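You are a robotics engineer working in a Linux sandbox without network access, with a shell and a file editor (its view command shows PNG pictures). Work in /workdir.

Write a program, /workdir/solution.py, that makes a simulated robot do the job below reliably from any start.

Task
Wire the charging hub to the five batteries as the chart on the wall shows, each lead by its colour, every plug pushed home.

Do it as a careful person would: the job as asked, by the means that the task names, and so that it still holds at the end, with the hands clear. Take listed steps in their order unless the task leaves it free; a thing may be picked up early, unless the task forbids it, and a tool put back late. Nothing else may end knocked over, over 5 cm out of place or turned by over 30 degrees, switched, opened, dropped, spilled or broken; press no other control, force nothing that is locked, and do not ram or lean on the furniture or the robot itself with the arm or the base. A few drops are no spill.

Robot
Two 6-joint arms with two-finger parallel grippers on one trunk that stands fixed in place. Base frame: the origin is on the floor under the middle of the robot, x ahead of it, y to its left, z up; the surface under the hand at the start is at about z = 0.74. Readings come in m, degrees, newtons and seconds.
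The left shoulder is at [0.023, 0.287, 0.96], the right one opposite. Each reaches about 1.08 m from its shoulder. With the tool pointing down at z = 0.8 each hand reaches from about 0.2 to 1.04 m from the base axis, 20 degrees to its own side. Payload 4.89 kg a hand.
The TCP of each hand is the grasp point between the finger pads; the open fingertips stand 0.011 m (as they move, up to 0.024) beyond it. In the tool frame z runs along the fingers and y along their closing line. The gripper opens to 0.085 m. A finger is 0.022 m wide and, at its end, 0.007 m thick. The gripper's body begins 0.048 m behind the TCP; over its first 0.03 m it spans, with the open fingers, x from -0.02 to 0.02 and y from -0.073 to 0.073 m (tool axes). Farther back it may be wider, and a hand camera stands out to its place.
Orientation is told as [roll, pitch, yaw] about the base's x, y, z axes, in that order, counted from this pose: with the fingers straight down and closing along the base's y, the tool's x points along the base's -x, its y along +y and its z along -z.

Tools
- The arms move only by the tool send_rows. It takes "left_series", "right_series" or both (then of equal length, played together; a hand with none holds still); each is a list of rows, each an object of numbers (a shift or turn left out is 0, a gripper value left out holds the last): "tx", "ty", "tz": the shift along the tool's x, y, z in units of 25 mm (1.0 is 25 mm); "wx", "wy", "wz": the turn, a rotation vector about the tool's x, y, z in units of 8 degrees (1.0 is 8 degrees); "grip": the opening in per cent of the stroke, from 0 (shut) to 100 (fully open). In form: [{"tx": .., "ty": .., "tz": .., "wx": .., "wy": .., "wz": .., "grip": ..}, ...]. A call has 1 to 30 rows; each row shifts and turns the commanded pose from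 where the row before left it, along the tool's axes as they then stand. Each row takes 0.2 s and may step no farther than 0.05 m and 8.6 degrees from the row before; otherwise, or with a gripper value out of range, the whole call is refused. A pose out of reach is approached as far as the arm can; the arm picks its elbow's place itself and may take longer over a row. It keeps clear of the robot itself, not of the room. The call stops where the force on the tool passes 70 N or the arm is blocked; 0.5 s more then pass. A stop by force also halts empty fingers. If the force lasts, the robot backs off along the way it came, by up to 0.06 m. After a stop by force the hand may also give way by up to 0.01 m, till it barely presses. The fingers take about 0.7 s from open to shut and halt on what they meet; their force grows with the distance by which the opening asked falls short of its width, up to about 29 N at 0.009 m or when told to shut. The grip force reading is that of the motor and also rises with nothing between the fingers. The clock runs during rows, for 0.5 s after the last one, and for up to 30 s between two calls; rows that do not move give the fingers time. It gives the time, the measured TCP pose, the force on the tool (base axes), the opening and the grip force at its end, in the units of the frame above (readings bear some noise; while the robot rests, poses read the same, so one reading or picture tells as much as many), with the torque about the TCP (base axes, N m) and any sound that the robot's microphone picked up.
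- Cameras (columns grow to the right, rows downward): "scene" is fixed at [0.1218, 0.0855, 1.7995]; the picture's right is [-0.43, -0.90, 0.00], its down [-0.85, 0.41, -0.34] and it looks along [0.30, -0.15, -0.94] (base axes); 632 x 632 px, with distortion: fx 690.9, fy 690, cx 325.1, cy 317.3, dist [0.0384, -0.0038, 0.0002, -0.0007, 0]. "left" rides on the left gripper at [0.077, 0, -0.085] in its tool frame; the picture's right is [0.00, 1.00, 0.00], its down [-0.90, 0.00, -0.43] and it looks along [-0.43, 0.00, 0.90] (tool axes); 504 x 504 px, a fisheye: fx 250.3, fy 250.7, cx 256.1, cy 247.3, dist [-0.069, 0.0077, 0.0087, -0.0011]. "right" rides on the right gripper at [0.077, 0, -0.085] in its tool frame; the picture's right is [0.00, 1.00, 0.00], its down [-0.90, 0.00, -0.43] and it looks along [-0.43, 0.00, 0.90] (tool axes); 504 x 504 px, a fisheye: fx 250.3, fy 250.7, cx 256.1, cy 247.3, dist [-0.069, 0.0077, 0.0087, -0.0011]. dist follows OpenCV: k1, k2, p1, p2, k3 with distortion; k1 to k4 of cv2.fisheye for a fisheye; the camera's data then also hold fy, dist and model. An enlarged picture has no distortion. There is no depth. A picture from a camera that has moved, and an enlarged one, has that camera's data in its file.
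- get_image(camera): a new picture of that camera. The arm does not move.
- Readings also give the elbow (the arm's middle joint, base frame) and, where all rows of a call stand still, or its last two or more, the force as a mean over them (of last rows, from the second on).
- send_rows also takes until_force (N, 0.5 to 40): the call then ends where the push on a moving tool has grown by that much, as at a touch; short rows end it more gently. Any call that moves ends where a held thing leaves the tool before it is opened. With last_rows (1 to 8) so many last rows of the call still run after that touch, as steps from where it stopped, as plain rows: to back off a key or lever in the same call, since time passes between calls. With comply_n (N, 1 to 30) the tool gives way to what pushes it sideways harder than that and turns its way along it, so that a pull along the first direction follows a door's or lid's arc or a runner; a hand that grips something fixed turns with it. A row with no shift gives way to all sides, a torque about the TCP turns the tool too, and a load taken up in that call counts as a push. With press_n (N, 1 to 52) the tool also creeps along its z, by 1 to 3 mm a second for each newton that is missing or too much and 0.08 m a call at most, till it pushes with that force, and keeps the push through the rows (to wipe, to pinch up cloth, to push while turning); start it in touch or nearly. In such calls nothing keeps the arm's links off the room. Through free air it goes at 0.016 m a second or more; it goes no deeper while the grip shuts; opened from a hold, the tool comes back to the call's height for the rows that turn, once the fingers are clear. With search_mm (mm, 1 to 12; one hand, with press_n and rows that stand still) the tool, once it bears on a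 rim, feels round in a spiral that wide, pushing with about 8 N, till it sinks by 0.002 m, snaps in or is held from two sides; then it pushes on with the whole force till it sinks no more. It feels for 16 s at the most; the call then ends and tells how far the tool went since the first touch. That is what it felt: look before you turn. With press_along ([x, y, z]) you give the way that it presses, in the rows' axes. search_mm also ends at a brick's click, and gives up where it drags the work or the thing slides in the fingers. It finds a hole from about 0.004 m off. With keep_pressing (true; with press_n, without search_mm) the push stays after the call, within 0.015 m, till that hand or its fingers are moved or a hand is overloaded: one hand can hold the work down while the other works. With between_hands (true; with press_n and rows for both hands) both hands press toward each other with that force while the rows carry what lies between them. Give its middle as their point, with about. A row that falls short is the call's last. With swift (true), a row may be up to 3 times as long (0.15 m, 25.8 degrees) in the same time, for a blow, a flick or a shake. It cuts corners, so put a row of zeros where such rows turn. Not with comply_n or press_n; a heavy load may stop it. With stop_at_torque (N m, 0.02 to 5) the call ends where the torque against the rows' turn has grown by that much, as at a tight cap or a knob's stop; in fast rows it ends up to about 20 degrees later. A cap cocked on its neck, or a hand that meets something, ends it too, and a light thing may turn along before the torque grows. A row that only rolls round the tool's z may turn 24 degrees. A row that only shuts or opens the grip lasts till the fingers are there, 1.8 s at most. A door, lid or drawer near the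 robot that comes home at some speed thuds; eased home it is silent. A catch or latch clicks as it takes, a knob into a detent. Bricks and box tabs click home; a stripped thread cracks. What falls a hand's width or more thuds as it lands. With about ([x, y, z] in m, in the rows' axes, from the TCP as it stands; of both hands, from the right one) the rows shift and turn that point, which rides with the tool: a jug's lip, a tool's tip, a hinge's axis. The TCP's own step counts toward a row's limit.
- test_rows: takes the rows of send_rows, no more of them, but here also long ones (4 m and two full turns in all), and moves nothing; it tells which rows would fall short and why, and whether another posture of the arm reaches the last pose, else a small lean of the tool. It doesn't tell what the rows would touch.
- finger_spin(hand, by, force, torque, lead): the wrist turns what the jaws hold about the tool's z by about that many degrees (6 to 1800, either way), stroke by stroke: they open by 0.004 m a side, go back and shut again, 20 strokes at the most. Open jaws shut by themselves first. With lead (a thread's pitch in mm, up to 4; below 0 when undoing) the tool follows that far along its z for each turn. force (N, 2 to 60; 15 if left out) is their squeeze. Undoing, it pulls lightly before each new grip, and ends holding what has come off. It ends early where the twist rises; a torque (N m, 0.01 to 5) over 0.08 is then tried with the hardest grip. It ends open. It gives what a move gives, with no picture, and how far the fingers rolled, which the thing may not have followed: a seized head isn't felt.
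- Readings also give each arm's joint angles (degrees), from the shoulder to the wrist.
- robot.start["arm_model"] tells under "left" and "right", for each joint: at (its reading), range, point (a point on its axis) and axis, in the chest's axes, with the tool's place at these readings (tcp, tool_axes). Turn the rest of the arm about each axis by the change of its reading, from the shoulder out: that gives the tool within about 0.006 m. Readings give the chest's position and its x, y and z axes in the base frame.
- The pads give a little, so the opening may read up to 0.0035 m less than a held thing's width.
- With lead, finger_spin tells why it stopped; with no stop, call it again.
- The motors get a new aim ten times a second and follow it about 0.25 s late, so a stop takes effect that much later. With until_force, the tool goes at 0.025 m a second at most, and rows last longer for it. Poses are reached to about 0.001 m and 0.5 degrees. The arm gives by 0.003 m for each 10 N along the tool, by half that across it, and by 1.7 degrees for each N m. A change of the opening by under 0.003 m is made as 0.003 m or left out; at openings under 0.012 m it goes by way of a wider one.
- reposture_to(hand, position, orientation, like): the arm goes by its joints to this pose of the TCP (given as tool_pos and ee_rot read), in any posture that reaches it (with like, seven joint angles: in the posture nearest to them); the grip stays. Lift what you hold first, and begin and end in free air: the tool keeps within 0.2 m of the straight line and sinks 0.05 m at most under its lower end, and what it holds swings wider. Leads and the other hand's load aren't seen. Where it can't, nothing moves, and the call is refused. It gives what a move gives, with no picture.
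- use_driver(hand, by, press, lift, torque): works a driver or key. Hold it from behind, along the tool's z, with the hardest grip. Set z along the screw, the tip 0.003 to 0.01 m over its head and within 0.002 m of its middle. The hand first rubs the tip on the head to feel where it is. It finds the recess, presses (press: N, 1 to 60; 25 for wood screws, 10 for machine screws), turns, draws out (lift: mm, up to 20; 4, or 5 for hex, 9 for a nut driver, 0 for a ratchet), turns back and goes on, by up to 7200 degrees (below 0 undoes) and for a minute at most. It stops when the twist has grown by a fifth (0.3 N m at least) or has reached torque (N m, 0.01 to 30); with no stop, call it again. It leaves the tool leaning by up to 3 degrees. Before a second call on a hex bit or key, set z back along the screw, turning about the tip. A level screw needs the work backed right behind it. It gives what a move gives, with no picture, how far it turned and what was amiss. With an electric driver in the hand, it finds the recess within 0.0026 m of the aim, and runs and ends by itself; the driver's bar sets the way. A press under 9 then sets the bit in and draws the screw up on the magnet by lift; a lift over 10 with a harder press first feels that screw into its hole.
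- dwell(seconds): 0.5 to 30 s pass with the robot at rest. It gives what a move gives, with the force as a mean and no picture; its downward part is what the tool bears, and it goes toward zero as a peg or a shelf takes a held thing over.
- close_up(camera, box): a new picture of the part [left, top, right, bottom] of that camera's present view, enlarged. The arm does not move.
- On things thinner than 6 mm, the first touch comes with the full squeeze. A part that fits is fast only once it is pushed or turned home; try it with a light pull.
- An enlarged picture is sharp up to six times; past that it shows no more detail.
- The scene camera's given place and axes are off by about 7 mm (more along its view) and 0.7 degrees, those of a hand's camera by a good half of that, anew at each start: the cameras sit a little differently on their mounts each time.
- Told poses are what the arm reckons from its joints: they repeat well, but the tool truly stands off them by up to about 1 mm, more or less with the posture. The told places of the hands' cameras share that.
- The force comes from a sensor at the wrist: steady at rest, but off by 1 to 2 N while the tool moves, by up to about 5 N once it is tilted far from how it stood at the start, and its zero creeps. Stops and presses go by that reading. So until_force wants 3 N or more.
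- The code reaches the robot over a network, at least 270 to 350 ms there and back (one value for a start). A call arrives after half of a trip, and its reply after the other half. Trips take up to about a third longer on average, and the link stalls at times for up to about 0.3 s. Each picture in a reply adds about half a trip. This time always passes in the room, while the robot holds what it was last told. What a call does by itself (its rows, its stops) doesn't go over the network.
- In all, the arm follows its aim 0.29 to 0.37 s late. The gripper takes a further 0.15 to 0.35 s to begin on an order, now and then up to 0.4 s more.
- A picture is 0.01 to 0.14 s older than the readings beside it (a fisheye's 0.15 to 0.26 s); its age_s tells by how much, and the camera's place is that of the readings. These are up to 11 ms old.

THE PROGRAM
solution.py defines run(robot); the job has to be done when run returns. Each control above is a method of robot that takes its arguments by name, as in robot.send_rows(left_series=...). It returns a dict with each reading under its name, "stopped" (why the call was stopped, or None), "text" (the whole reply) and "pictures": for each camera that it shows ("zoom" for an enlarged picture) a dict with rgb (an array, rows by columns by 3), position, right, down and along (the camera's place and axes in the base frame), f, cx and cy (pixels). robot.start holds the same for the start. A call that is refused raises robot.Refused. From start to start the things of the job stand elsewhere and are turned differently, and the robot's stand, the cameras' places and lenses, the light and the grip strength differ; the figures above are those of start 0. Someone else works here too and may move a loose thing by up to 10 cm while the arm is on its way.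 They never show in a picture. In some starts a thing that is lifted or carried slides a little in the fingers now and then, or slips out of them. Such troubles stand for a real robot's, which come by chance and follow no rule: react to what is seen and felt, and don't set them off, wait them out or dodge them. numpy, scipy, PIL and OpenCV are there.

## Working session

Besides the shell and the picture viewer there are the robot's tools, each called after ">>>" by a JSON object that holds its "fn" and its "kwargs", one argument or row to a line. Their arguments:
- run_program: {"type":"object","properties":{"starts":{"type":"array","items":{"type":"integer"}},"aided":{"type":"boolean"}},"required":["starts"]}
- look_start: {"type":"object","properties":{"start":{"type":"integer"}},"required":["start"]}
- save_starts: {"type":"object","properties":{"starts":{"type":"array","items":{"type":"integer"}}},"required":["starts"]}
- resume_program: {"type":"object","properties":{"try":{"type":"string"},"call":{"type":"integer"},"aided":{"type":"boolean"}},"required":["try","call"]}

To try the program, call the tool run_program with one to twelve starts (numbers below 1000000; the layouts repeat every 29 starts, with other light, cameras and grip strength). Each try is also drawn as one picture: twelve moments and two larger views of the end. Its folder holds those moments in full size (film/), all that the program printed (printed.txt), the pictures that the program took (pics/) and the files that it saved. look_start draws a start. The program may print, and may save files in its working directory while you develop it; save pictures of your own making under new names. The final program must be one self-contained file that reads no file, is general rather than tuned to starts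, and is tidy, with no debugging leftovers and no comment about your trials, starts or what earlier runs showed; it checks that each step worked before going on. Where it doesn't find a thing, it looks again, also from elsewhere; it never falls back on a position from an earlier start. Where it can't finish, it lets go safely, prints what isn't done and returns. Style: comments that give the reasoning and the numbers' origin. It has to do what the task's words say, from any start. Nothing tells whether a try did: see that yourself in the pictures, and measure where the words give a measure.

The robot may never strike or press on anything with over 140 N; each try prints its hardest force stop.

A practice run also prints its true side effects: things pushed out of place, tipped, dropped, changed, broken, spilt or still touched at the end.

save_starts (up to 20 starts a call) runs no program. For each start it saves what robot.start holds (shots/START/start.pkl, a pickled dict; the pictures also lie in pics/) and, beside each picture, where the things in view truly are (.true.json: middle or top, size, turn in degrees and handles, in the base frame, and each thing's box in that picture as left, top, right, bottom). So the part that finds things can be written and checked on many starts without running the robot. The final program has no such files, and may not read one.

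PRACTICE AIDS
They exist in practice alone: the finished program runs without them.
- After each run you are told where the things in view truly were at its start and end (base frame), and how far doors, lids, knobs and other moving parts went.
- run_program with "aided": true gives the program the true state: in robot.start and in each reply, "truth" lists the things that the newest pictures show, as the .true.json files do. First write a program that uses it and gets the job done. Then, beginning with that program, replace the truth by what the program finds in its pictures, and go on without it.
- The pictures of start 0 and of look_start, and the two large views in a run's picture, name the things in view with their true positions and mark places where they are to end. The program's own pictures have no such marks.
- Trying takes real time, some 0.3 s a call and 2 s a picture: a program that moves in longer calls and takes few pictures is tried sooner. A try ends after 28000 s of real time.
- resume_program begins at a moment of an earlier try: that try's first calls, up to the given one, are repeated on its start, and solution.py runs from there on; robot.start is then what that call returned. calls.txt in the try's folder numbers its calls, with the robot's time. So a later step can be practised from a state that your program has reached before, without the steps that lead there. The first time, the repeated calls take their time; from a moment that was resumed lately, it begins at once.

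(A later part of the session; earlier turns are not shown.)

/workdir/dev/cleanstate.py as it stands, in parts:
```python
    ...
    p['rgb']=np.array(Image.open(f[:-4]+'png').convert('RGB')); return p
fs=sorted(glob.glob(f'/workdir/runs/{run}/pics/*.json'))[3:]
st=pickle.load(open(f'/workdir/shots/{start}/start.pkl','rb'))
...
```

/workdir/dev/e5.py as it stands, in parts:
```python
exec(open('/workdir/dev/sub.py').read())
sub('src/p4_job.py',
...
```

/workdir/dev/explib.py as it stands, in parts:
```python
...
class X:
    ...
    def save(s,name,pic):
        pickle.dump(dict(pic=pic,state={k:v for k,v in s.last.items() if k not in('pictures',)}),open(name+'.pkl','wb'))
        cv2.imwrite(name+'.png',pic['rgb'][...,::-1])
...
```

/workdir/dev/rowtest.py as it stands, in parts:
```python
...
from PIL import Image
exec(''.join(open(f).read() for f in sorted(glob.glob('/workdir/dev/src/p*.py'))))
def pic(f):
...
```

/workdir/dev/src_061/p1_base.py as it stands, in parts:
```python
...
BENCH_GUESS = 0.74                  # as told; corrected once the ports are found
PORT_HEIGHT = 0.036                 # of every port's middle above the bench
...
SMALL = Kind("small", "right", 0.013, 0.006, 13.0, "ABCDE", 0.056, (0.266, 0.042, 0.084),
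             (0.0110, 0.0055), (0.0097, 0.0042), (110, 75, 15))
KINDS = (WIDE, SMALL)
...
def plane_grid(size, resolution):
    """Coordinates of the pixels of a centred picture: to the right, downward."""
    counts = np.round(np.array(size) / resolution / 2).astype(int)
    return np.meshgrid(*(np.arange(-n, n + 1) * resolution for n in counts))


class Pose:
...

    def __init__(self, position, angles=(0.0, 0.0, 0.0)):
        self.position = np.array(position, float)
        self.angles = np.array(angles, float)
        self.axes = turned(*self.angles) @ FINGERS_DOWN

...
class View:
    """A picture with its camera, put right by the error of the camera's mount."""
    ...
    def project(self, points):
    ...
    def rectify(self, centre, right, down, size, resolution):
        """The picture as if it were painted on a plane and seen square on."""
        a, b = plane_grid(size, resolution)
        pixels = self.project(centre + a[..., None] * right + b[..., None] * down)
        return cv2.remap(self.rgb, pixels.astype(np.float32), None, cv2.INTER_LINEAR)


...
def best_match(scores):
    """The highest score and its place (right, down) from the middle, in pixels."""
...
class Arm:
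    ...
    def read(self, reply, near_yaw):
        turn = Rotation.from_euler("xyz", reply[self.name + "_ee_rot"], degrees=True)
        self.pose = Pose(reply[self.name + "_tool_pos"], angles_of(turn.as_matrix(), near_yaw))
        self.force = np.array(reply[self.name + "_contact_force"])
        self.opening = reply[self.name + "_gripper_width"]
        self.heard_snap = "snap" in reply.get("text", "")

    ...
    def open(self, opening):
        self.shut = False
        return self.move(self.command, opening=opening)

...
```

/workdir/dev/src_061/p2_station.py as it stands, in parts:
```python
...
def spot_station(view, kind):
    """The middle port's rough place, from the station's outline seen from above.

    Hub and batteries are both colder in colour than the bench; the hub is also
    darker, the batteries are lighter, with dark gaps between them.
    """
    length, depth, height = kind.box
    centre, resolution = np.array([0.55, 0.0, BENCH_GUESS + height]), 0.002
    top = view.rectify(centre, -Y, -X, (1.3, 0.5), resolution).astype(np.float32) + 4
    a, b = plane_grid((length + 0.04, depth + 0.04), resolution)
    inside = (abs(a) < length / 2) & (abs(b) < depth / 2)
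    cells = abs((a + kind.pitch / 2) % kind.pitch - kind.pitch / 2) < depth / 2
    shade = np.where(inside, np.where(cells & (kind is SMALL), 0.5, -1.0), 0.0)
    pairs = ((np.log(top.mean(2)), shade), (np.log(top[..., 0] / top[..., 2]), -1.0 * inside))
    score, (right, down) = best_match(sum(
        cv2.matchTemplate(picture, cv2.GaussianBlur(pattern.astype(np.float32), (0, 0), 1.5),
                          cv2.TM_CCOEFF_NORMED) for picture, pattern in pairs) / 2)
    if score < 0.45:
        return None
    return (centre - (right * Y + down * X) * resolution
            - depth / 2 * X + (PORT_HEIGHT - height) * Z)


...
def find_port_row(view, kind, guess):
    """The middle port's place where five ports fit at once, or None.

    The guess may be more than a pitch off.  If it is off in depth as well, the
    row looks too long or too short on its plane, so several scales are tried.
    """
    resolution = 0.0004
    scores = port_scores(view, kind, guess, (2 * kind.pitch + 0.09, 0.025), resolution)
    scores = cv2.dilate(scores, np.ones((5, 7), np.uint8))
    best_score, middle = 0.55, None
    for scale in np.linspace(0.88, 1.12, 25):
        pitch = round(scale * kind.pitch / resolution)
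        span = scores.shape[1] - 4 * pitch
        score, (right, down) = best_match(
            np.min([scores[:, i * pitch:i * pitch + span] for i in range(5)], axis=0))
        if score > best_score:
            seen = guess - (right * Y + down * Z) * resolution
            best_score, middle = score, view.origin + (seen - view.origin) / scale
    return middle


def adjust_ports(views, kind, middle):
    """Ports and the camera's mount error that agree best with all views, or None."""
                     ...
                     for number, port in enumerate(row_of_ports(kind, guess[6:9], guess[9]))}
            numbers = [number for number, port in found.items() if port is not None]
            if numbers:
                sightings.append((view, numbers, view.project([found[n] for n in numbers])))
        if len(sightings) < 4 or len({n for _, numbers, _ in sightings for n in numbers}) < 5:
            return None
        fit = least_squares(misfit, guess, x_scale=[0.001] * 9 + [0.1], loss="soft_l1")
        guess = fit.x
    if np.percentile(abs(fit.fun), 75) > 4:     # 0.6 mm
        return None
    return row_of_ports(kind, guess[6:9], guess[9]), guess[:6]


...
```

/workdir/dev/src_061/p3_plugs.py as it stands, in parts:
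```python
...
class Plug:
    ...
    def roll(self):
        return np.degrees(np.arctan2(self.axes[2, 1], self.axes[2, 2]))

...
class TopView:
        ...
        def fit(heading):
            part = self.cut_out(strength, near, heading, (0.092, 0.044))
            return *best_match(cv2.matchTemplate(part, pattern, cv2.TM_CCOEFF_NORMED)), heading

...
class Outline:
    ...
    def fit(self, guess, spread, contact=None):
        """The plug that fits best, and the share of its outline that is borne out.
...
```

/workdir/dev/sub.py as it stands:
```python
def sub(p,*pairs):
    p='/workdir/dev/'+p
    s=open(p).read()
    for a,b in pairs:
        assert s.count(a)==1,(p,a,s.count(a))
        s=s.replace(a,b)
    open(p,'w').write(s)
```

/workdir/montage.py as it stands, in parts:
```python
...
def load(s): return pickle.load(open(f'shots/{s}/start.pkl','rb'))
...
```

View /workdir/dev/tmp_a.png

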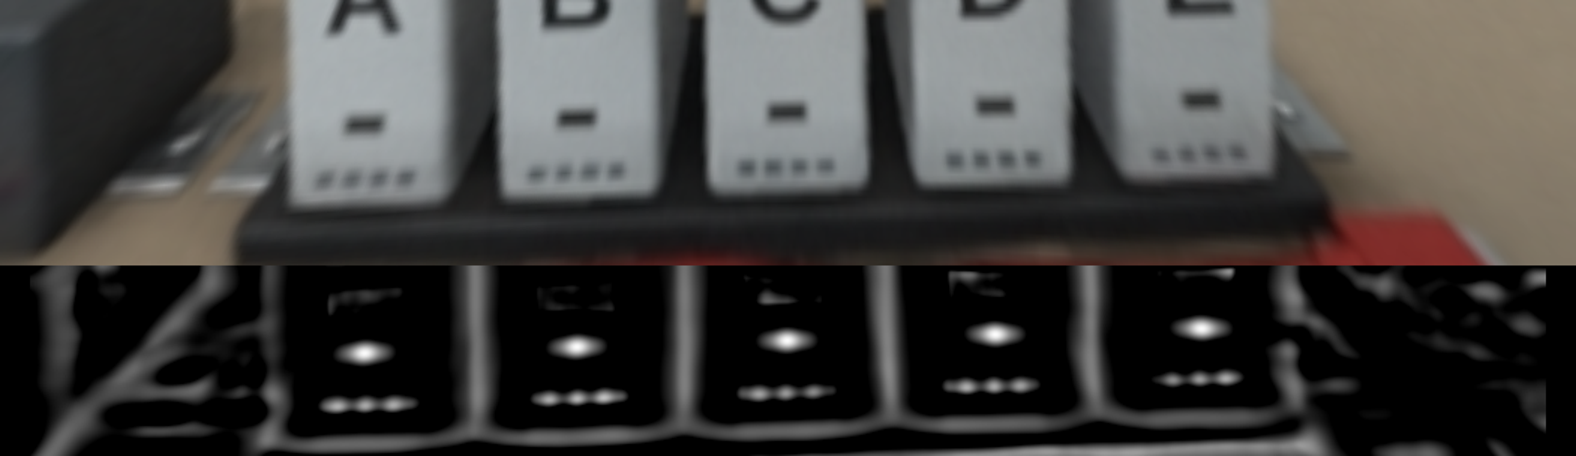

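```bash
cd /workdir; ls shots | wc -l; nproc; python - <<'E'
import glob,pickle,numpy as np,json
rows=[]
for f in sorted(glob.glob('shots/*/start.pkl'),key=lambda s:int(s.split('/')[1])):
    s=pickle.load(open(f,'rb')); n=int(f.split('/')[1])
    t=json.load(open(glob.glob(f'shots/{n}/pics/*scene*.true.json')[0]))
    if n==0: print(json.dumps(t)[:600])
    if n<29: print(n,np.round(s['left_tool_pos'],3),np.round(s['right_tool_pos'],3),np.round(s['left_ee_rot']),np.round(s['right_ee_rot']))
E
```

```text
30
2
{"time_s": 0.0, "things": [{"name": "red lead", "centre": [0.41, 0.037, 0.742], "corners": [[0.386, 0.287, 0.744], [0.435, -0.214, 0.744], [0.435, -0.214, 0.744], [0.386, 0.287, 0.744]], "top_z": 0.744, "box": [125, 294, 404, 455]}, {"name": "red wide plug", "centre": [0.384, 0.31, 0.744], "size": [0.017, 0.009, 0.049], "yaw": 6.0, "tilt": 90, "foot_top_z": [0.74, 0.749], "box": [94, 452, 127, 475]}, {"name": "red small plug", "centre": [0.437, -0.235, 0.744], "size": [0.013, 0.009, 0.046], "yaw": -174.0, "tilt": 90, "foot_top_z": [0.74, 0.749], "box": [403, 279, 428, 295]}, {"name": "blue lea
0 [0.542 0.146 1.094] [ 0.511 -0.23   1.04 ] [0. 0. 0.] [0. 0. 0.]
1 [0.582 0.169 1.04 ] [ 0.61  -0.365  1.033] [0. 0. 0.] [-0. -0.  0.]
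2 [0.583 0.294 1.097] [ 0.529 -0.183  1.077] [ 0. -0. -0.] [0. 0. 0.]
3 [0.527 0.19  1.006] [ 0.474 -0.298  1.011] [-0.  0.  0.] [0. 0. 0.]
4 [0.537 0.159 1.039] [ 0.674 -0.429  1.054] [0. 0. 0.] [0. 0. 0.]
5 [0.549 0.111 1.096] [ 0.577 -0.453  1.026] [0. 0. 0.] [0. 0. 0.]
6 [ 0.474 -0.006  1.11 ] [ 0.569 -0.518  1.07 ] [0. 0. 0.] [ 0. -0.  0.]
7 [0.482 0.286 1.085] [ 0.467 -0.084  1.074] [0. 0. 0.] [0. 0. 0.]
8 [0.497 0.26  1.027] [ 0.457 -0.126  1.002] [0. 0. 0.] [0. 0. 0.]
9 [0.492 0.267 1.093] [ 0.543 -0.137  1.106] [ 0.  0. -0.] [0. 0. 0.]
10 [0.474 0.015 1.112] [ 0.407 -0.386  1.051] [0. 0. 0.] [ 0. -0.  0.]
11 [0.474 0.02  1.112] [ 0.465 -0.312  1.048] [ 0. -0.  0.] [0. 0. 0.]
12 [0.552 0.3   1.007] [ 0.534 -0.169  1.058] [ 0. -0.  0.] [-0.  0.  0.]
13 [ 0.56  -0.013  1.052] [ 0.463 -0.472  1.087] [0. 0. 0.] [0. 0. 0.]
14 [0.525 0.196 1.082] [ 0.591 -0.334  1.005] [0. 0. 0.] [0. 0. 0.]
15 [0.497 0.259 1.08 ] [ 0.539 -0.154  1.039] [ 0.  0. -0.] [0. 0. 0.]
16 [0.548 0.121 1.026] [ 0.514 -0.223  1.068] [0. 0. 0.] [ 0. -0.  0.]
17 [0.465 0.312 1.029] [ 0.461 -0.107  1.011] [ 0.  0. -0.] [0. 0. 0.]
18 [0.441 0.346 1.036] [ 0.535 -0.167  1.065] [-0. -0.  0.] [0. 0. 0.]
19 [0.533 0.171 1.018] [ 0.641 -0.304  1.08 ] [-0.  0.  0.] [0. 0. 0.]
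20 [0.526 0.194 1.006] [ 0.566 -0.282  1.016] [ 0.  0. -0.] [0. 0. 0.]
21 [0.464 0.099 1.099] [ 0.465 -0.313  1.03 ] [0. 0. 0.] [0. 0. 0.]
22 [0.463 0.105 1.036] [ 0.523 -0.504  1.064] [0. 0. 0.] [0. 0. 0.]
23 [0.467 0.084 1.013] [ 0.433 -0.356  1.055] [0. 0. 0.] [0. 0. 0.]
24 [0.594 0.308 1.071] [ 0.523 -0.202  1.056] [0. 0. 0.] [0. 0. 0.]
25 [0.471 0.06  1.03 ] [ 0.453 -0.33   1.006] [ 0. -0.  0.] [0. 0. 0.]
26 [0.542 0.143 1.072] [ 0.536 -0.447  1.071] [0. 0. 0.] [0. 0. 0.]
27 [0.47  0.063 1.038] [ 0.445 -0.341  1.021] [ 0. -0. -0.] [0. 0. 0.]
28 [0.474 0.009 1.108] [ 0.471 -0.407  1.073] [0. 0. 0.] [-0.  0.  0.]
```

```bash
cd /workdir/dev; cp -r src src_061b 2>/dev/null; python - <<'E'
exec(open('/workdir/dev/sub.py').read())
sub('src/p2_station.py',
('''    The guess may be more than a pitch off.  If it is off in depth as well, the
    row looks too long or too short on its plane, so several scales are tried.
    """''','''    The guess may be more than a pitch off.  If it is off in depth as well, the
    row looks too long or too short on its plane, and a camera that sits askew
    makes it slope, so several scales and slopes are tried.
    """'''),
('''    for scale in np.linspace(0.88, 1.12, 25):
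        pitch = round(scale * kind.pitch / resolution)
        span = scores.shape[1] - 4 * pitch
        score, (right, down) = best_match(
            np.min([scores[:, i * pitch:i * pitch + span] for i in range(5)], axis=0))
''','''    for scale, slope in product(np.linspace(0.88, 1.12, 25), np.radians(np.linspace(-4, 4, 13))):
        pitch = round(scale * kind.pitch / resolution)
        span = scores.shape[1] - 4 * pitch
        score, (right, down) = best_match(np.min(
            [np.roll(scores[:, i * pitch:i * pitch + span], round((i - 2) * pitch * slope), axis=0)
             for i in range(5)], axis=0))
'''))
E
cat > calstress.py <<'E'
import sys,glob,json,pickle,time,numpy as np
from PIL import Image
cv2=__import__('cv2'); cv2.setNumThreads(1)
src=''.join(open(f).read() for f in sorted(glob.glob('/workdir/dev/src/p*.py')))
src=src.replace("    if score < 0.45:\n","    G['spot']=score\n    if score < 0.45:\n").replace("            seen = guess - (right * Y + down * Z) * resolution\n","            seen = guess - (right * Y + down * Z) * resolution\n            G['row']=(score,scale,np.degrees(slope))\n").replace("    if np.percentile(abs(fit.fun), 75) > 4:","    G['adj']=(len(sightings),sum(len(s[1]) for s in sightings),np.percentile(abs(fit.fun), 75),guess[9])\n    if np.percentile(abs(fit.fun), 75) > 4:")
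G={}
exec(src)
def pic(f,e):
    j=json.load(open(f)); p={k:(np.array(v) if isinstance(v,list) and k!='dist' else v) for k,v in j.items()}
    p['rgb']=np.array(Image.open(f[:-4]+'png').convert('RGB'))
    v=View(p,e); p['position']=v.origin; p['right'],p['down'],p['along']=v.axes
    return p
amp=float(sys.argv[1]); part=int(sys.argv[2]); rng=np.random.default_rng(part+7)
runs=sorted(sum([glob.glob(f'/workdir/runs/{b}_start*') for b in sys.argv[3:]],[]))[part::2]
for run in runs:
    fs=sorted(glob.glob(run+'/pics/*.json'))[3:]
    fs=[f for f in fs if 'true' not in f]
    for kind in KINDS:
        e=amp*rng.normal(size=6)*([0.004]*3+[0.007]*3)
        looks=[f for f in fs if f.endswith(kind.hand+'.json')]
        if len(looks)<2: print(run,'no pics'); continue
        G.clear()
        g=spot_station(View(pic(looks[0],e),np.zeros(6)),kind)
        t=time.process_time()
        m=None if g is None else find_port_row(View(pic(looks[1],e),np.zeros(6)),kind,g)
        t=time.process_time()-t
        res=None
        if m is not None:
            zs=[]
            for f in fs[4:]:
                if not f.endswith('zoom.json'): break
                zs.append(f)
            views=[View(pic(f,e),np.zeros(6)) for f in zs]
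            # the pictures of this row: their middle looks at it
            views=[v for v in views if np.abs(v.project(m)-np.array(v.rgb.shape[1::-1])/2).max()<0.3*v.rgb.shape[0]]
            if views: res=adjust_ports(views,kind,m)
        print(run.split('/')[-1],kind.name,'spot %.2f'%G['spot'],'row',np.round(G.get('row',[0,0,0]),2),'adj',np.round(G.get('adj',[0]),2),'OK' if res else 'FAIL',
              *( (np.round(res[0][2],4),np.round((g-res[0][2])*1000),np.round((m-res[0][2])*1000),np.round(res[1][:3]*1000,1),np.round(np.degrees(res[1][3:]),2)) if res else ()),'%.1fs'%t,flush=True)
E
(python calstress.py 0 0 061 056 054 053 052 > /tmp/cs0.txt 2>&1 &  python calstress.py 0 1 061 056 054 053 052 > /tmp/cs1.txt 2>&1; wait); cat /tmp/cs0.txt /tmp/cs1.txt | sort | cut -c1-200 | head -40; cat /tmp/cs?.txt | grep -c OK; grep -h FAIL /tmp/cs?.txt
```

```text
052_start174 small spot 0.70 row [ 0.97  0.95 -0.67] adj [ 6.0e+00  3.0e+01  6.9e-01 -2.0e-02] OK [ 0.4905 -0.2154  0.7756] [-6. -3.  0.] [ 2. -3. -2.] [ 2.4 -0.1 -0.6] [ 0.08  0.06 -0.13] 0.3s
052_start174 wide spot 0.86 row [ 0.9   0.96 -0.67] adj [ 6.   30.    0.76 -0.08] OK [0.4923 0.0943 0.7772] [ 2. 13. -1.] [ 8. -2. -4.] [-1.  -2.9 -6.8] [-0.09  0.41 -0.13] 0.4s
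052_start175 small spot 0.48 row [0.98 1.02 0.67] adj [ 6.   30.    0.64 -0.11] OK [ 0.5924 -0.2654  0.7753] [-1.  5.  1.] [-4.  3.  4.] [-1.6 -1.1  6.4] [ 0.02 -0.16  0.48] 0.4s
052_start175 wide spot 0.84 row [ 0.92  0.98 -0.67] adj [ 6.   30.    0.77  0.44] OK [0.5923 0.0461 0.777 ] [ 0. -0. -1.] [ 3.  0. -1.] [-2.7 -1.4 -0.3] [ 0.18  0.51 -0.24] 0.4s
052_start176 small spot 0.79 row [0.98 0.98 0.  ] adj [ 6.   30.    0.98 -0.32] OK [ 0.4909 -0.1638  0.7751] [-9.  3.  1.] [-6.  4. -1.] [-0.4  2.6  5. ] [-0.46 -0.82  0.28] 0.3s
052_start176 wide spot 0.79 row [0.89 1.02 0.  ] adj [ 6.e+00  3.e+01  9.e-01 -2.e-02] OK [0.4909 0.1441 0.7763] [ 2.  6. -0.] [-1.  1. -1.] [-1.2  0.7  2.1] [-0.21  0.03  0.19] 0.3s
052_start177 small spot 0.73 row [ 0.98  1.01 -0.67] adj [ 6.   30.    0.75 -0.14] OK [ 0.4424 -0.2157  0.7757] [-3. -2.  0.] [-5. -2.  4.] [ 2.2 -0.9  6.2] [-0.15 -0.03 -0.09] 0.2s
052_start177 wide spot 0.79 row [ 0.87  1.02 -0.67] adj [ 6.0e+00  3.0e+01  7.4e-01 -2.0e-02] OK [0.4416 0.0959 0.7767] [ 2.  5. -1.] [-1. -1.  0.] [1.5 0.3 4. ] [ 0.3  -0.2  -0.06] 0.4s
052_start178 small spot 0.53 row [0.96 0.91 0.  ] adj [ 6.   30.    0.93 -0.03] OK [ 0.5932 -0.2154  0.7749] [-13.  -8.   1.] [ 2. -3. -1.] [ 1.8  1.4 -1.9] [0.42 0.32 0.17] 0.3s
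052_start178 wide spot 0.83 row [0.84 0.97 0.  ] adj [ 6.   30.    1.01 -0.38] OK [0.5911 0.0961 0.7771] [-2. 15. -1.] [ 3. -0. -5.] [ 0.1  0.9 -2.1] [-0.16 -0.19  0.75] 0.3s
052_start179 small spot 0.47 row [0.97 0.98 0.  ] adj [ 6.0e+00  3.0e+01  6.7e-01 -1.0e-02] OK [ 0.5402 -0.2644  0.7759] [-4.  2.  0.] [-1.  2. -1.] [-0.9 -0.   1.6] [-0.17 -0.2   0.32] 0.3s
052_start179 wide spot 0.86 row [0.92 0.97 0.  ] adj [ 6.   30.    0.87  0.1 ] OK [0.5413 0.0444 0.777 ] [-2. -6. -1.] [ 2. -6. -5.] [ 5.2  1.5 -2.4] [-0.13  0.2   0.06] 0.2s
052_start180 small spot 0.63 row [ 0.96  0.92 -0.67] adj [ 6.  30.   0.8  0.1] OK [ 0.54   -0.3155  0.7754] [-17.  -3.   1.] [-3. -3.  0.] [4.2 2.3 4.5] [ 0.15 -0.18 -0.5 ] 0.3s
052_start180 wide spot 0.92 row [0.9  0.97 0.67] adj [ 6.   30.    0.64  0.06] OK [ 0.5416 -0.0051  0.7769] [-2. -3. -1.] [ 3. -3. -3.] [ 1.9 -0.9 -2. ] [-0.34  0.13  0.54] 0.3s
052_start181 small spot 0.74 row [0.97 0.96 0.  ] adj [ 6.   30.    1.08 -0.31] OK [ 0.4409 -0.1146  0.7755] [ 1. -3.  1.] [ 7. -2. -3.] [ 0.9 -0.8 -6.7] [0.5  0.12 0.23] 0.2s
052_start181 wide spot 0.85 row [ 0.88  0.97 -0.67] adj [ 6.   30.    0.6  -0.46] OK [0.4413 0.1945 0.7775] [ 3.  1. -1.] [ 8. -1. -9.] [-0.1  0.4 -9.4] [-0.07  0.04  0.43] 0.3s
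052_start187 small spot 0.72 row [0.98 0.99 0.67] adj [ 6.   30.    0.54  0.18] OK [ 0.4932 -0.3145  0.775 ] [-4.  3.  1.] [-2.  2.  3.] [-1.1 -0.3  3.6] [ 0.08 -0.12  0.2 ] 0.3s
052_start187 wide spot 0.93 row [ 0.92  1.   -0.67] adj [ 6.   30.    0.82  0.08] OK [ 0.4918 -0.004   0.7769] [ 3.  1. -1.] [ 3. -1.  1.] [ 0.4 -4.2 -0.3] [-0.23  0.12 -0.01] 0.2s
052_start191 small spot 0.76 row [0.98 0.97 0.  ] adj [ 6.   30.    0.69 -0.26] OK [ 0.4425 -0.1153  0.7756] [-9. -1.  0.] [-4. -1.  1.] [0.7 1.1 5.4] [ 0.04 -0.04  0.27] 0.4s
052_start191 wide spot 0.82 row [ 0.9   0.97 -0.67] adj [ 6.   30.    0.59 -0.24] OK [0.4419 0.1958 0.7771] [-0. 13. -1.] [ 5. -3. -1.] [ 2.5 -2.4 -1.6] [-0.03 -0.15 -0.14] 0.3s
052_start193 small spot 0.57 row [0.96 0.92 0.  ] adj [ 6.   30.    1.42 -0.19] OK [ 0.5413 -0.2149  0.7758] [-20.  -2.   0.] [-6. -0.  5.] [-0.1 -0.6  8.5] [-0.19  0.14  0.12] 0.4s
052_start193 wide spot 0.87 row [ 0.89  0.99 -0.67] adj [ 6.   30.    0.82 -0.26] OK [0.5413 0.0943 0.7769] [ 4. 11. -1.] [6. 9. 4.] [-7.2 -7.2  0.4] [ 0.09 -0.43 -0.05] 0.3s
052_start194 small spot 0.74 row [0.97 0.95 0.  ] adj [ 6.   30.    1.5  -0.15] OK [ 0.4908 -0.1648  0.7754] [-1. -3.  1.] [ 8. -1. -4.] [ 0.7 -0.1 -7.1] [0.48 0.11 0.26] 0.2s
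052_start194 wide spot 0.90 row [ 0.9   0.99 -0.67] adj [ 6.   30.    0.86 -0.03] OK [0.4911 0.1445 0.7764] [-3.  2. -0.] [-1.  1. -1.] [-3.6  1.   3.6] [0.05 0.44 0.05] 0.3s
053_start200 small spot 0.67 row [0.98 0.98 0.  ] adj [ 6.   30.    0.87 -0.22] OK [ 0.4908 -0.2639  0.775 ] [-8.  3.  1.] [-5.  2.  4.] [-1.1 -0.4  7.3] [-0.1  -0.27  0.19] 0.3s
053_start200 wide spot 0.83 row [ 0.9   1.01 -0.67] adj [ 6.   30.    0.94 -0.33] OK [0.4914 0.0441 0.7767] [ 3.  5. -1.] [ 2.  4. -0.] [-1.6 -0.3  2.6] [ 0.4  -0.65 -0.03] 0.3s
053_start201 small spot 0.75 row [ 0.98  1.   -0.67] adj [ 6.00e+00  3.00e+01  1.27e+00 -1.00e-02] OK [ 0.4419 -0.2653  0.7756] [2. 2. 0.] [ 2.  2. -2.] [-3.4  1.1  0.2] [ 0.43  0.19 -0.21] 0.3s
053_start201 wide spot 0.95 row [ 0.89  1.01 -0.67] adj [ 6.   30.    0.74 -0.1 ] OK [0.4423 0.0457 0.7772] [-1. -6. -1.] [-3. -5. -0.] [4.4 2.6 3.9] [ 0.4  -0.1   0.03] 0.2s
053_start202 small spot 0.73 row [0.97 0.97 0.  ] adj [ 6.   30.    1.19  0.03] OK [ 0.4911 -0.3144  0.7758] [-8.  0.  0.] [-3.  1. -5.] [-0.9  4.3 -0.1] [-0.17 -0.04 -0.02] 0.3s
053_start202 wide spot 0.92 row [ 0.91  0.97 -0.67] adj [ 6.   30.    0.46  0.09] OK [ 0.4914 -0.0043  0.7765] [-7.  4. -0.] [-2.  1. -9.] [-0.7  5.9 -1.1] [-0.44 -0.31 -0.13] 0.3s
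053_start203 small spot 0.68 row [ 0.97  0.93 -0.67] adj [ 6.   30.    0.81 -0.13] OK [ 0.4917 -0.214   0.7746] [-5. -4.  1.] [ 7. -4. -4.] [ 4.5 -2.5 -5.8] [-0.14 -0.24 -0.25] 0.3s
053_start203 wide spot 0.91 row [ 0.9   1.01 -0.67] adj [ 6.   30.    0.81  0.24] OK [0.4915 0.0952 0.7765] [-2. -6. -1.] [-4. -6.  2.] [ 4.2 -0.1  7.6] [-0.1   0.39 -0.07] 0.2s
053_start204 small spot 0.72 row [0.97 0.96 0.  ] adj [ 6.   30.    0.87 -0.4 ] OK [ 0.592  -0.2646  0.7751] [  0. -62.   1.] [ 7. -4. -2.] [ 1.8 -1.8 -4.6] [0.18 0.41 0.43] 0.3s
053_start204 wide spot 0.86 row [ 0.9   0.93 -0.67] adj [ 6.   30.    0.92 -0.03] OK [0.59   0.0451 0.7771] [-8.  2. -1.] [  4.  -3. -10.] [ 3.   4.1 -6.5] [-0.02 -0.2  -0.03] 0.3s
053_start205 small spot 0.67 row [0.97 0.96 0.  ] adj [ 6.   30.    0.84 -0.21] OK [ 0.4913 -0.164   0.7758] [-3. -5.  0.] [ 4. -4.  1.] [ 4.3 -1.5 -0.6] [ 0.57 -0.1   0.44] 0.3s
053_start205 wide spot 0.91 row [ 0.82  0.96 -0.67] adj [ 6.   30.    0.63  0.1 ] OK [0.4921 0.1449 0.777 ] [-3.  1. -1.] [ 3. -1. -5.] [-1.2  0.1 -2.5] [-0.3   0.43 -0.38] 0.3s
053_start206 small spot 0.76 row [ 0.98  0.98 -0.67] adj [ 6.   30.    1.   -0.43] OK [ 0.4418 -0.2148  0.7756] [-2. -2.  0.] [ 1. -1. -2.] [ 0.8  1.6 -1. ] [ 0.15 -0.03 -0.12] 0.2s
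053_start206 wide spot 0.79 row [ 0.91  1.02 -0.67] adj [ 6.   30.    0.73 -0.69] OK [0.4405 0.0951 0.7768] [ 2.  4. -1.] [-2. -0.  1.] [0.2 0.1 5.5] [ 0.13 -0.33  0.3 ] 0.3s
053_start207 small spot 0.66 row [0.97 0.96 0.  ] adj [ 6.   30.    0.87 -0.17] OK [ 0.591  -0.2144  0.7756] [ -1. -60.   0.] [ 6.  0. -1.] [-0.3 -3.1 -3.7] [0.09 0.09 0.17] 0.3s
053_start207 wide spot 0.83 row [ 0.93  0.99 -0.67] adj [ 6.   30.    0.76 -0.37] OK [0.5909 0.0945 0.7767] [-4.  3. -1.] [-2.  3.  1.] [-3.9 -0.1  4.6] [0.02 0.12 0.18] 0.3s
108
061_start243 small spot 0.58 row [0.98 0.99 1.33] adj [0] FAIL 0.3s
053_start209 small spot 0.46 row [0 0 0] adj [0] FAIL 0.3s
```

```bash
cd /workdir/dev; cat /tmp/cs?.txt | awk '$2=="small"{print $4}' | sort | head -12 | tr '\n' ' '; echo; cat /tmp/cs?.txt | awk '$2=="wide"{print $4}' | sort | head -5 | tr '\n' ' '; echo; head -14 ../runs/053_start209/calls.txt; ls ../runs/053_start209/pics | head -24 | tr '\n' ' '
cat > spottest.py <<'E'
import sys,glob,json,pickle,time,numpy as np
from PIL import Image
src=''.join(open(f).read() for f in sorted(glob.glob('/workdir/dev/src/p*.py')))
src=src.replace("    if score < 0.45:\n","    G['spot']=score; G['top']=top\n    if score < -1:\n")
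G={}
exec(src)
def pic(f):
    j=json.load(open(f)); p={k:(np.array(v) if isinstance(v,list) and k!='dist' else v) for k,v in j.items()}
    p['rgb']=np.array(Image.open(f[:-4]+'png').convert('RGB')); return p
out=[]
for run in sorted(glob.glob('/workdir/runs/*_start*')):
    f=run+'/pics/000_right.json'
    try: p=pic(f)
    except Exception: continue
    g=spot_station(View(p,np.zeros(6)),SMALL)
    out.append((G['spot'],run.split('/')[-1],int(run.split('start')[-1])%29,g.round(3),np.round(p['position'],3),G['top']))
out.sort(key=lambda o:o[0])
seen=set(); ims=[]
for o in out:
    s=o[1].split('start')[1]
    if s in seen: continue
    seen.add(s)
    if len(ims)<24: print('%.2f'%o[0],*o[1:5]); ims.append(o[5])
W=np.vstack([np.hstack(ims[i:i+2]) for i in range(0,8,2)])
Image.fromarray((W*1.3).clip(0,255).astype(np.uint8)).save('tmp_a.png')
E
python spottest.py
```

```text
0.46 0.46 0.47 0.48 0.51 0.53 0.53 0.54 0.55 0.57 0.58 0.60 
0.71 0.77 0.78 0.79 0.79 
1 0.2 s get_image
2 0.8 s get_image
3 3.0 s send_rows
4 3.4 s get_image
5 4.0 s get_image
6 6.5 s send_rows
7 6.8 s close_up
8 9.2 s send_rows
9 9.6 s close_up
10 11.9 s send_rows
11 12.3 s close_up
12 14.7 s send_rows
13 15.1 s close_up
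14 17.1 s send_rows
000_left.json 000_left.png 000_right.json 000_right.png 000_scene.json 000_scene.png 001_left.json 001_left.png 002_right.json 002_right.png 004_left.json 004_left.png 005_right.json 005_right.png 008_zoom.json 008_zoom.png 010_zoom.json 010_zoom.png 013_zoom.json 013_zoom.png 015_zoom.json 015_zoom.png 018_zoom.json 018_zoom.png 0.46 053_start209 6 [ 0.511 -0.321  0.776] [ 0.4   -0.367  1.086]
0.46 053_start208 5 [ 0.539 -0.263  0.776] [ 0.401 -0.292  1.086]
0.48 052_start179 5 [ 0.536 -0.262  0.776] [ 0.394 -0.302  1.096]
0.48 052_start175 1 [ 0.592 -0.261  0.776] [ 0.438 -0.398  1.109]
0.50 051_start155 10 [ 0.419 -0.371  0.776] [ 0.312 -0.464  1.134]
0.51 054_start219 16 [ 0.534 -0.206  0.776] [ 0.431 -0.308  1.124]
0.52 042_start52 23 [ 0.43  -0.263  0.776] [ 0.331 -0.385  1.146]
0.53 042_start48 19 [ 0.536 -0.212  0.776] [ 0.392 -0.306  1.153]
0.53 061_start245 13 [ 0.479 -0.375  0.776] [ 0.368 -0.452  1.176]
0.53 052_start178 4 [ 0.579 -0.223  0.776] [ 0.466 -0.338  1.179]
0.54 061_start251 19 [ 0.54  -0.216  0.776] [ 0.392 -0.306  1.19 ]
0.54 045_start92 5 [ 0.534 -0.264  0.776] [ 0.395 -0.301  1.188]
0.55 061_start258 26 [ 0.485 -0.318  0.776] [ 0.412 -0.418  1.088]
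0.57 009_start13 13 [ 0.479 -0.372  0.776] [ 0.387 -0.473  1.17 ]
0.57 042_start57 28 [ 0.468 -0.322  0.776] [ 0.349 -0.367  1.167]
0.57 051_start158 13 [ 0.481 -0.372  0.776] [ 0.387 -0.484  1.193]
0.57 052_start193 19 [ 0.521 -0.216  0.776] [ 0.429 -0.241  1.111]
0.58 030_start16 16 [ 0.538 -0.217  0.776] [ 0.438 -0.223  1.153]
0.58 023_start10 10 [ 0.432 -0.315  0.776] [ 0.331 -0.387  1.135]
0.58 061_start243 11 [ 0.44  -0.267  0.776] [ 0.361 -0.35   1.11 ]
0.59 013_start23 23 [ 0.436 -0.265  0.776] [ 0.356 -0.355  1.139]
0.59 009_start5 5 [ 0.538 -0.325  0.776] [ 0.501 -0.453  1.11 ]
0.59 045_start88 1 [ 0.579 -0.272  0.776] [ 0.474 -0.294  1.135]
0.59 043_start69 11 [ 0.434 -0.266  0.776] [ 0.372 -0.336  1.108]
```

View /workdir/dev/tmp_a.png

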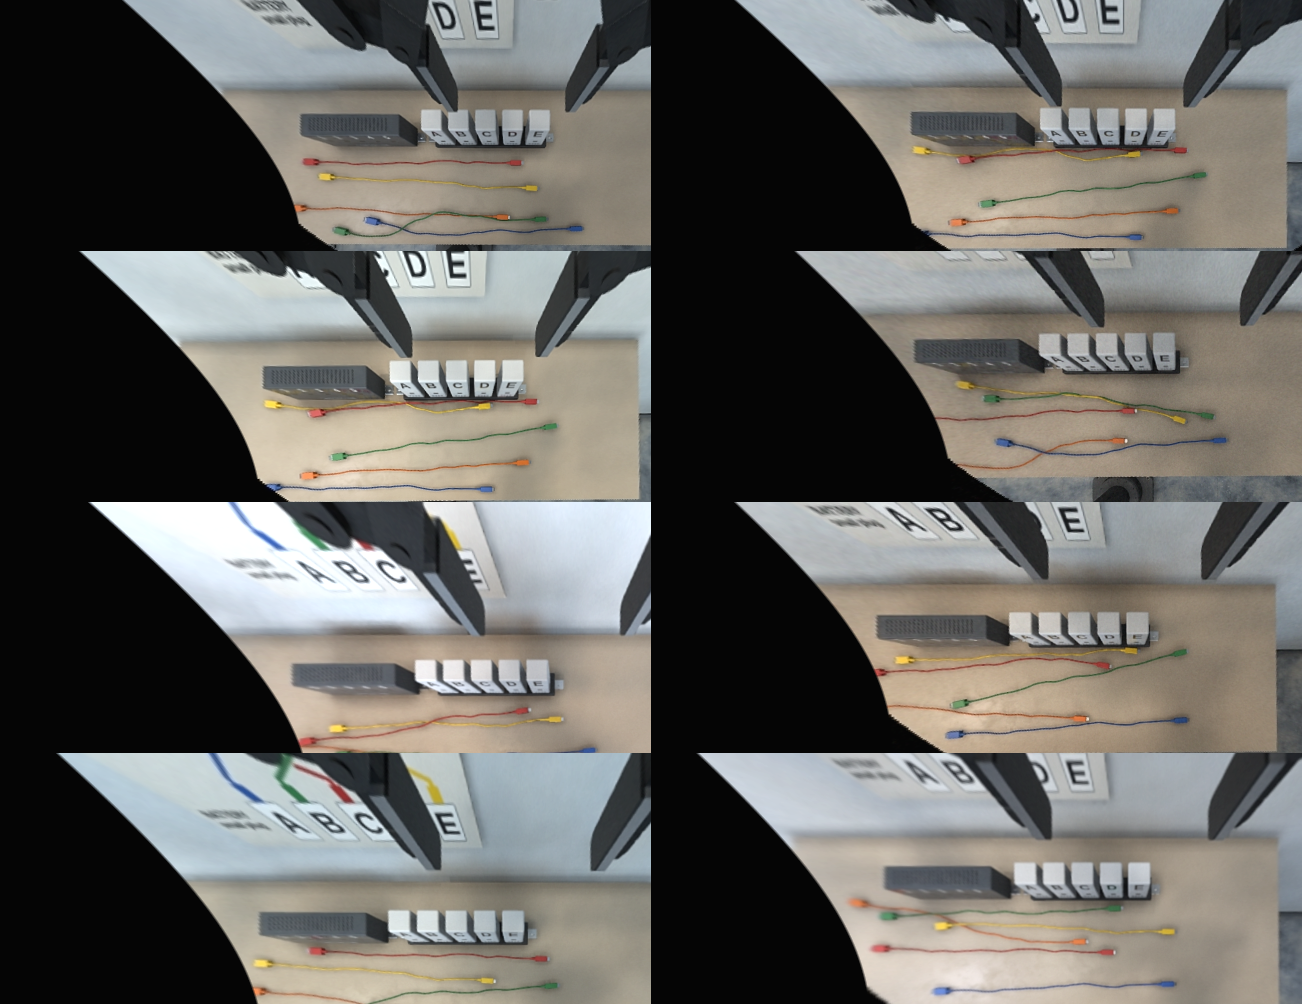

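```bash
cd /workdir/dev; cat > spottest2.py <<'E'
import sys,glob,json,pickle,time,numpy as np
from PIL import Image
src=''.join(open(f).read() for f in sorted(glob.glob('/workdir/dev/src/p*.py')))
G={}
exec(src)
_bm=best_match
def best_match(s):
    G['map']=s; return _bm(s)
def pic(f):
    j=json.load(open(f)); p={k:(np.array(v) if isinstance(v,list) and k!='dist' else v) for k,v in j.items()}
    p['rgb']=np.array(Image.open(f[:-4]+'png').convert('RGB')); return p
truth={}
for n in range(29):
    t=json.load(open(glob.glob(f'/workdir/shots/{n}/pics/*scene*.true.json')[0]))['things']
    truth[n]={x['name']:x for x in t}
if len(sys.argv)>1: print([ (k,v['centre']) for k,v in truth[0].items() if 'plug' not in k and 'lead' not in k])
for kind in KINDS:
    out=[];seen=set()
    for run in sorted(glob.glob('/workdir/runs/*_start*')):
        s=int(run.split('start')[-1])
        if s in seen: continue
        try: p=pic(run+f'/pics/000_{kind.hand}.json')
        except Exception: continue
        if abs(p['right'][1])<0.99 or p['position'][2]<1.05: continue
        seen.add(s)
        g=spot_station(View(p,np.zeros(6)),kind)
        m=G['map'].copy(); r,c=np.unravel_index(m.argmax(),m.shape); b=m.max()
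        m[max(r-30,0):r+30,max(c-70,0):c+70]=-1
        r2,c2=np.unravel_index(m.argmax(),m.shape)
        out.append((b-m.max(),b,m.max(),s,s%29,(r-r2)*2,(c-c2)*2))
    out.sort()
    print(kind.name,len(out),'max false %.2f'%max(o[2] for o in out))
    for o in out[:8]: print(np.round(o,2))
E
python spottest2.py 1
```

```text
[]
wide 144 max false 0.51
[ 1.40e-01  5.90e-01  4.50e-01  9.10e+01  4.00e+00 -2.18e+02 -6.08e+02]
[ 2.30e-01  7.10e-01  4.80e-01  2.11e+02  8.00e+00 -8.00e+00 -5.98e+02]
[ 2.80e-01  7.80e-01  5.00e-01  1.53e+02  8.00e+00  9.80e+01 -7.24e+02]
[ 2.80e-01  7.80e-01  5.00e-01  2.12e+02  9.00e+00  1.12e+02 -7.26e+02]
[ 2.8e-01  7.6e-01  4.8e-01  4.3e+01  1.4e+01 -1.1e+02 -5.0e+02]
[ 2.90e-01  7.70e-01  4.80e-01  3.00e+00  3.00e+00 -4.00e+01 -5.84e+02]
[ 2.90e-01  7.90e-01  5.00e-01  3.60e+01  7.00e+00 -2.40e+01 -6.98e+02]
[ 3.10e-01  7.90e-01  4.80e-01  1.76e+02  2.00e+00 -2.20e+01 -6.32e+02]
small 144 max false 0.59
[7.0e-02 5.9e-01 5.2e-01 5.0e+00 5.0e+00 0.0e+00 1.7e+02]
[8.00e-02 5.00e-01 4.10e-01 1.55e+02 1.00e+01 1.20e+01 2.98e+02]
[9.00e-02 4.60e-01 3.70e-01 2.09e+02 6.00e+00 1.60e+01 2.46e+02]
[ 9.00e-02  4.80e-01  3.90e-01  1.75e+02  1.00e+00 -1.40e+01  2.44e+02]
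[9.00e-02 5.50e-01 4.60e-01 2.58e+02 2.60e+01 2.00e+00 1.70e+02]
[ 1.00e-01  4.60e-01  3.70e-01  2.08e+02  5.00e+00 -8.00e+00  3.00e+02]
[1.00e-01 5.30e-01 4.20e-01 2.45e+02 1.30e+01 2.00e+00 1.66e+02]
[1.00e-01 6.70e-01 5.60e-01 2.07e+02 4.00e+00 0.00e+00 1.70e+02]
```

```bash
cd /workdir/dev; cat > spottest3.py <<'E'
import sys,glob,json,pickle,time,numpy as np
from PIL import Image
exec(''.join(open(f).read() for f in sorted(glob.glob('/workdir/dev/src/p*.py'))))
def pic(f):
    j=json.load(open(f)); p={k:(np.array(v) if isinstance(v,list) and k!='dist' else v) for k,v in j.items()}
    p['rgb']=np.array(Image.open(f[:-4]+'png').convert('RGB')); return p
def spot(view, kind, mode):
    length, depth, height = kind.box
    centre, resolution = np.array([0.55, 0.0, BENCH_GUESS + height]), 0.002
    top = view.rectify(centre, -Y, -X, (1.3, 0.5), resolution).astype(np.float32) + 4
    best=None
    fronts={'plain':[0],'nonear':[0],'fronts':[0,0.015,0.03]}[mode]
    maps=[]
    for front in fronts:
        a, b = plane_grid((length + 0.04, depth + 0.04 + (0.06 if mode=='fronts' else 0)), resolution)
        inside = (abs(a) < length / 2) & (b > -depth / 2) & (b < depth/2+front)
        cells = abs((a + kind.pitch / 2) % kind.pitch - kind.pitch / 2) < depth / 2
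        shade = np.where(inside, np.where(cells & (kind is SMALL), 0.5, -1.0), 0.0)
        pairs = ((np.log(top.mean(2)), shade), (np.log(top[..., 0] / top[..., 2]), -1.0 * inside))
        rows=(b[:,0]>-depth/2-0.0201)&(b[:,0]<depth/2+(0.0 if mode=='nonear' else front+0.0201))
        i0,i1=np.flatnonzero(rows)[[0,-1]]; n=len(rows)
        maps.append(sum(cv2.matchTemplate(picture[i0:len(picture)-(n-1-i1)], cv2.GaussianBlur(pattern.astype(np.float32), (0, 0), 1.5)[i0:i1+1], cv2.TM_CCOEFF_NORMED) for picture, pattern in pairs) / 2)
    m=np.max(maps,0)
    score,(right,down)=best_match(m)
    return (centre - (right * Y + down * X) * resolution - depth / 2 * X + (PORT_HEIGHT - height) * Z),m
P={}
for kind in KINDS:
    seen=set()
    for run in sorted(glob.glob('/workdir/runs/*_start*')):
        s=int(run.split('start')[-1])
        if s in seen: continue
        try: p=pic(run+f'/pics/000_{kind.hand}.json')
        except Exception: continue
        if abs(p['right'][1])<0.99 or p['position'][2]<1.05: continue
        seen.add(s); P.setdefault(kind,[]).append((s,View(p,np.zeros(6))))
T={}
for l in open('/tmp/cs0.txt').readlines()+open('/tmp/cs1.txt').readlines():
    if ' OK ' in l: T[int(l.split()[0].split('start')[1])%29,l.split()[1]]=np.array(l.split(' OK [')[1].split(']')[0].split(),float)
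print(len(T))
for kind in KINDS:
  for mode in ('plain','nonear','fronts'):
    out=[]
    for s,v in P[kind]:
        g,m=spot(v,kind,mode)
        r,c=np.unravel_index(m.argmax(),m.shape); b=m.max()
        m[max(r-30,0):r+30,max(c-70,0):c+70]=-1
        e=(g-T[s%29,kind.name])*1000 if (s%29,kind.name) in T else np.zeros(3)
        out.append((b-m.max(),b,m.max(),e[0],e[1]))
    o=np.array(out)
    print(kind.name,mode,'margin',np.sort(o[:,0])[:4].round(2),'score',np.sort(o[:,1])[:4].round(2),'false',np.sort(o[:,2])[-2:].round(2),'dx',np.sort(o[:,3])[[0,1,2,-3,-2,-1]].round(),'dy',np.sort(o[:,4])[[0,1,2,-3,-2,-1]].round(),(abs(o[:,4])>30).sum())
E
python spottest3.py
```

```text
58
wide plain margin [0.14 0.23 0.28 0.28] score [0.59 0.71 0.75 0.76] false [0.5  0.51] dx [-10.  -8.  -8.   7.   8.   8.] dy [-34. -10.  -8.  20.  22.  28.] 1
wide nonear margin [0.23 0.24 0.25 0.26] score [0.76 0.76 0.77 0.78] false [0.57 0.58] dx [-9. -8. -7.  9.  9.  9.] dy [-9. -7. -7. 20. 21. 28.] 0
wide fronts margin [0.21 0.26 0.27 0.28] score [0.71 0.75 0.76 0.77] false [0.51 0.51] dx [-9. -8. -7.  8.  8.  8.] dy [-34.  -9.  -8.  20.  22.  28.] 1
small plain margin [0.07 0.08 0.09 0.09] score [0.46 0.46 0.48 0.48] false [0.58 0.59] dx [-29. -23. -23.   5.   6.  11.] dy [-65. -64. -62.   6.   8.   8.] 19
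small nonear margin [0.15 0.15 0.16 0.19] score [0.7  0.71 0.71 0.71] false [0.58 0.58] dx [-8. -8. -8.  8.  9. 11.] dy [-64. -64. -62.   6.   8.   8.] 14
small fronts margin [0.07 0.13 0.14 0.14] score [0.55 0.57 0.57 0.57] false [0.58 0.59] dx [-11. -10.  -8.   7.   8.  11.] dy [-65. -64. -62.   6.   7.   8.] 18
```

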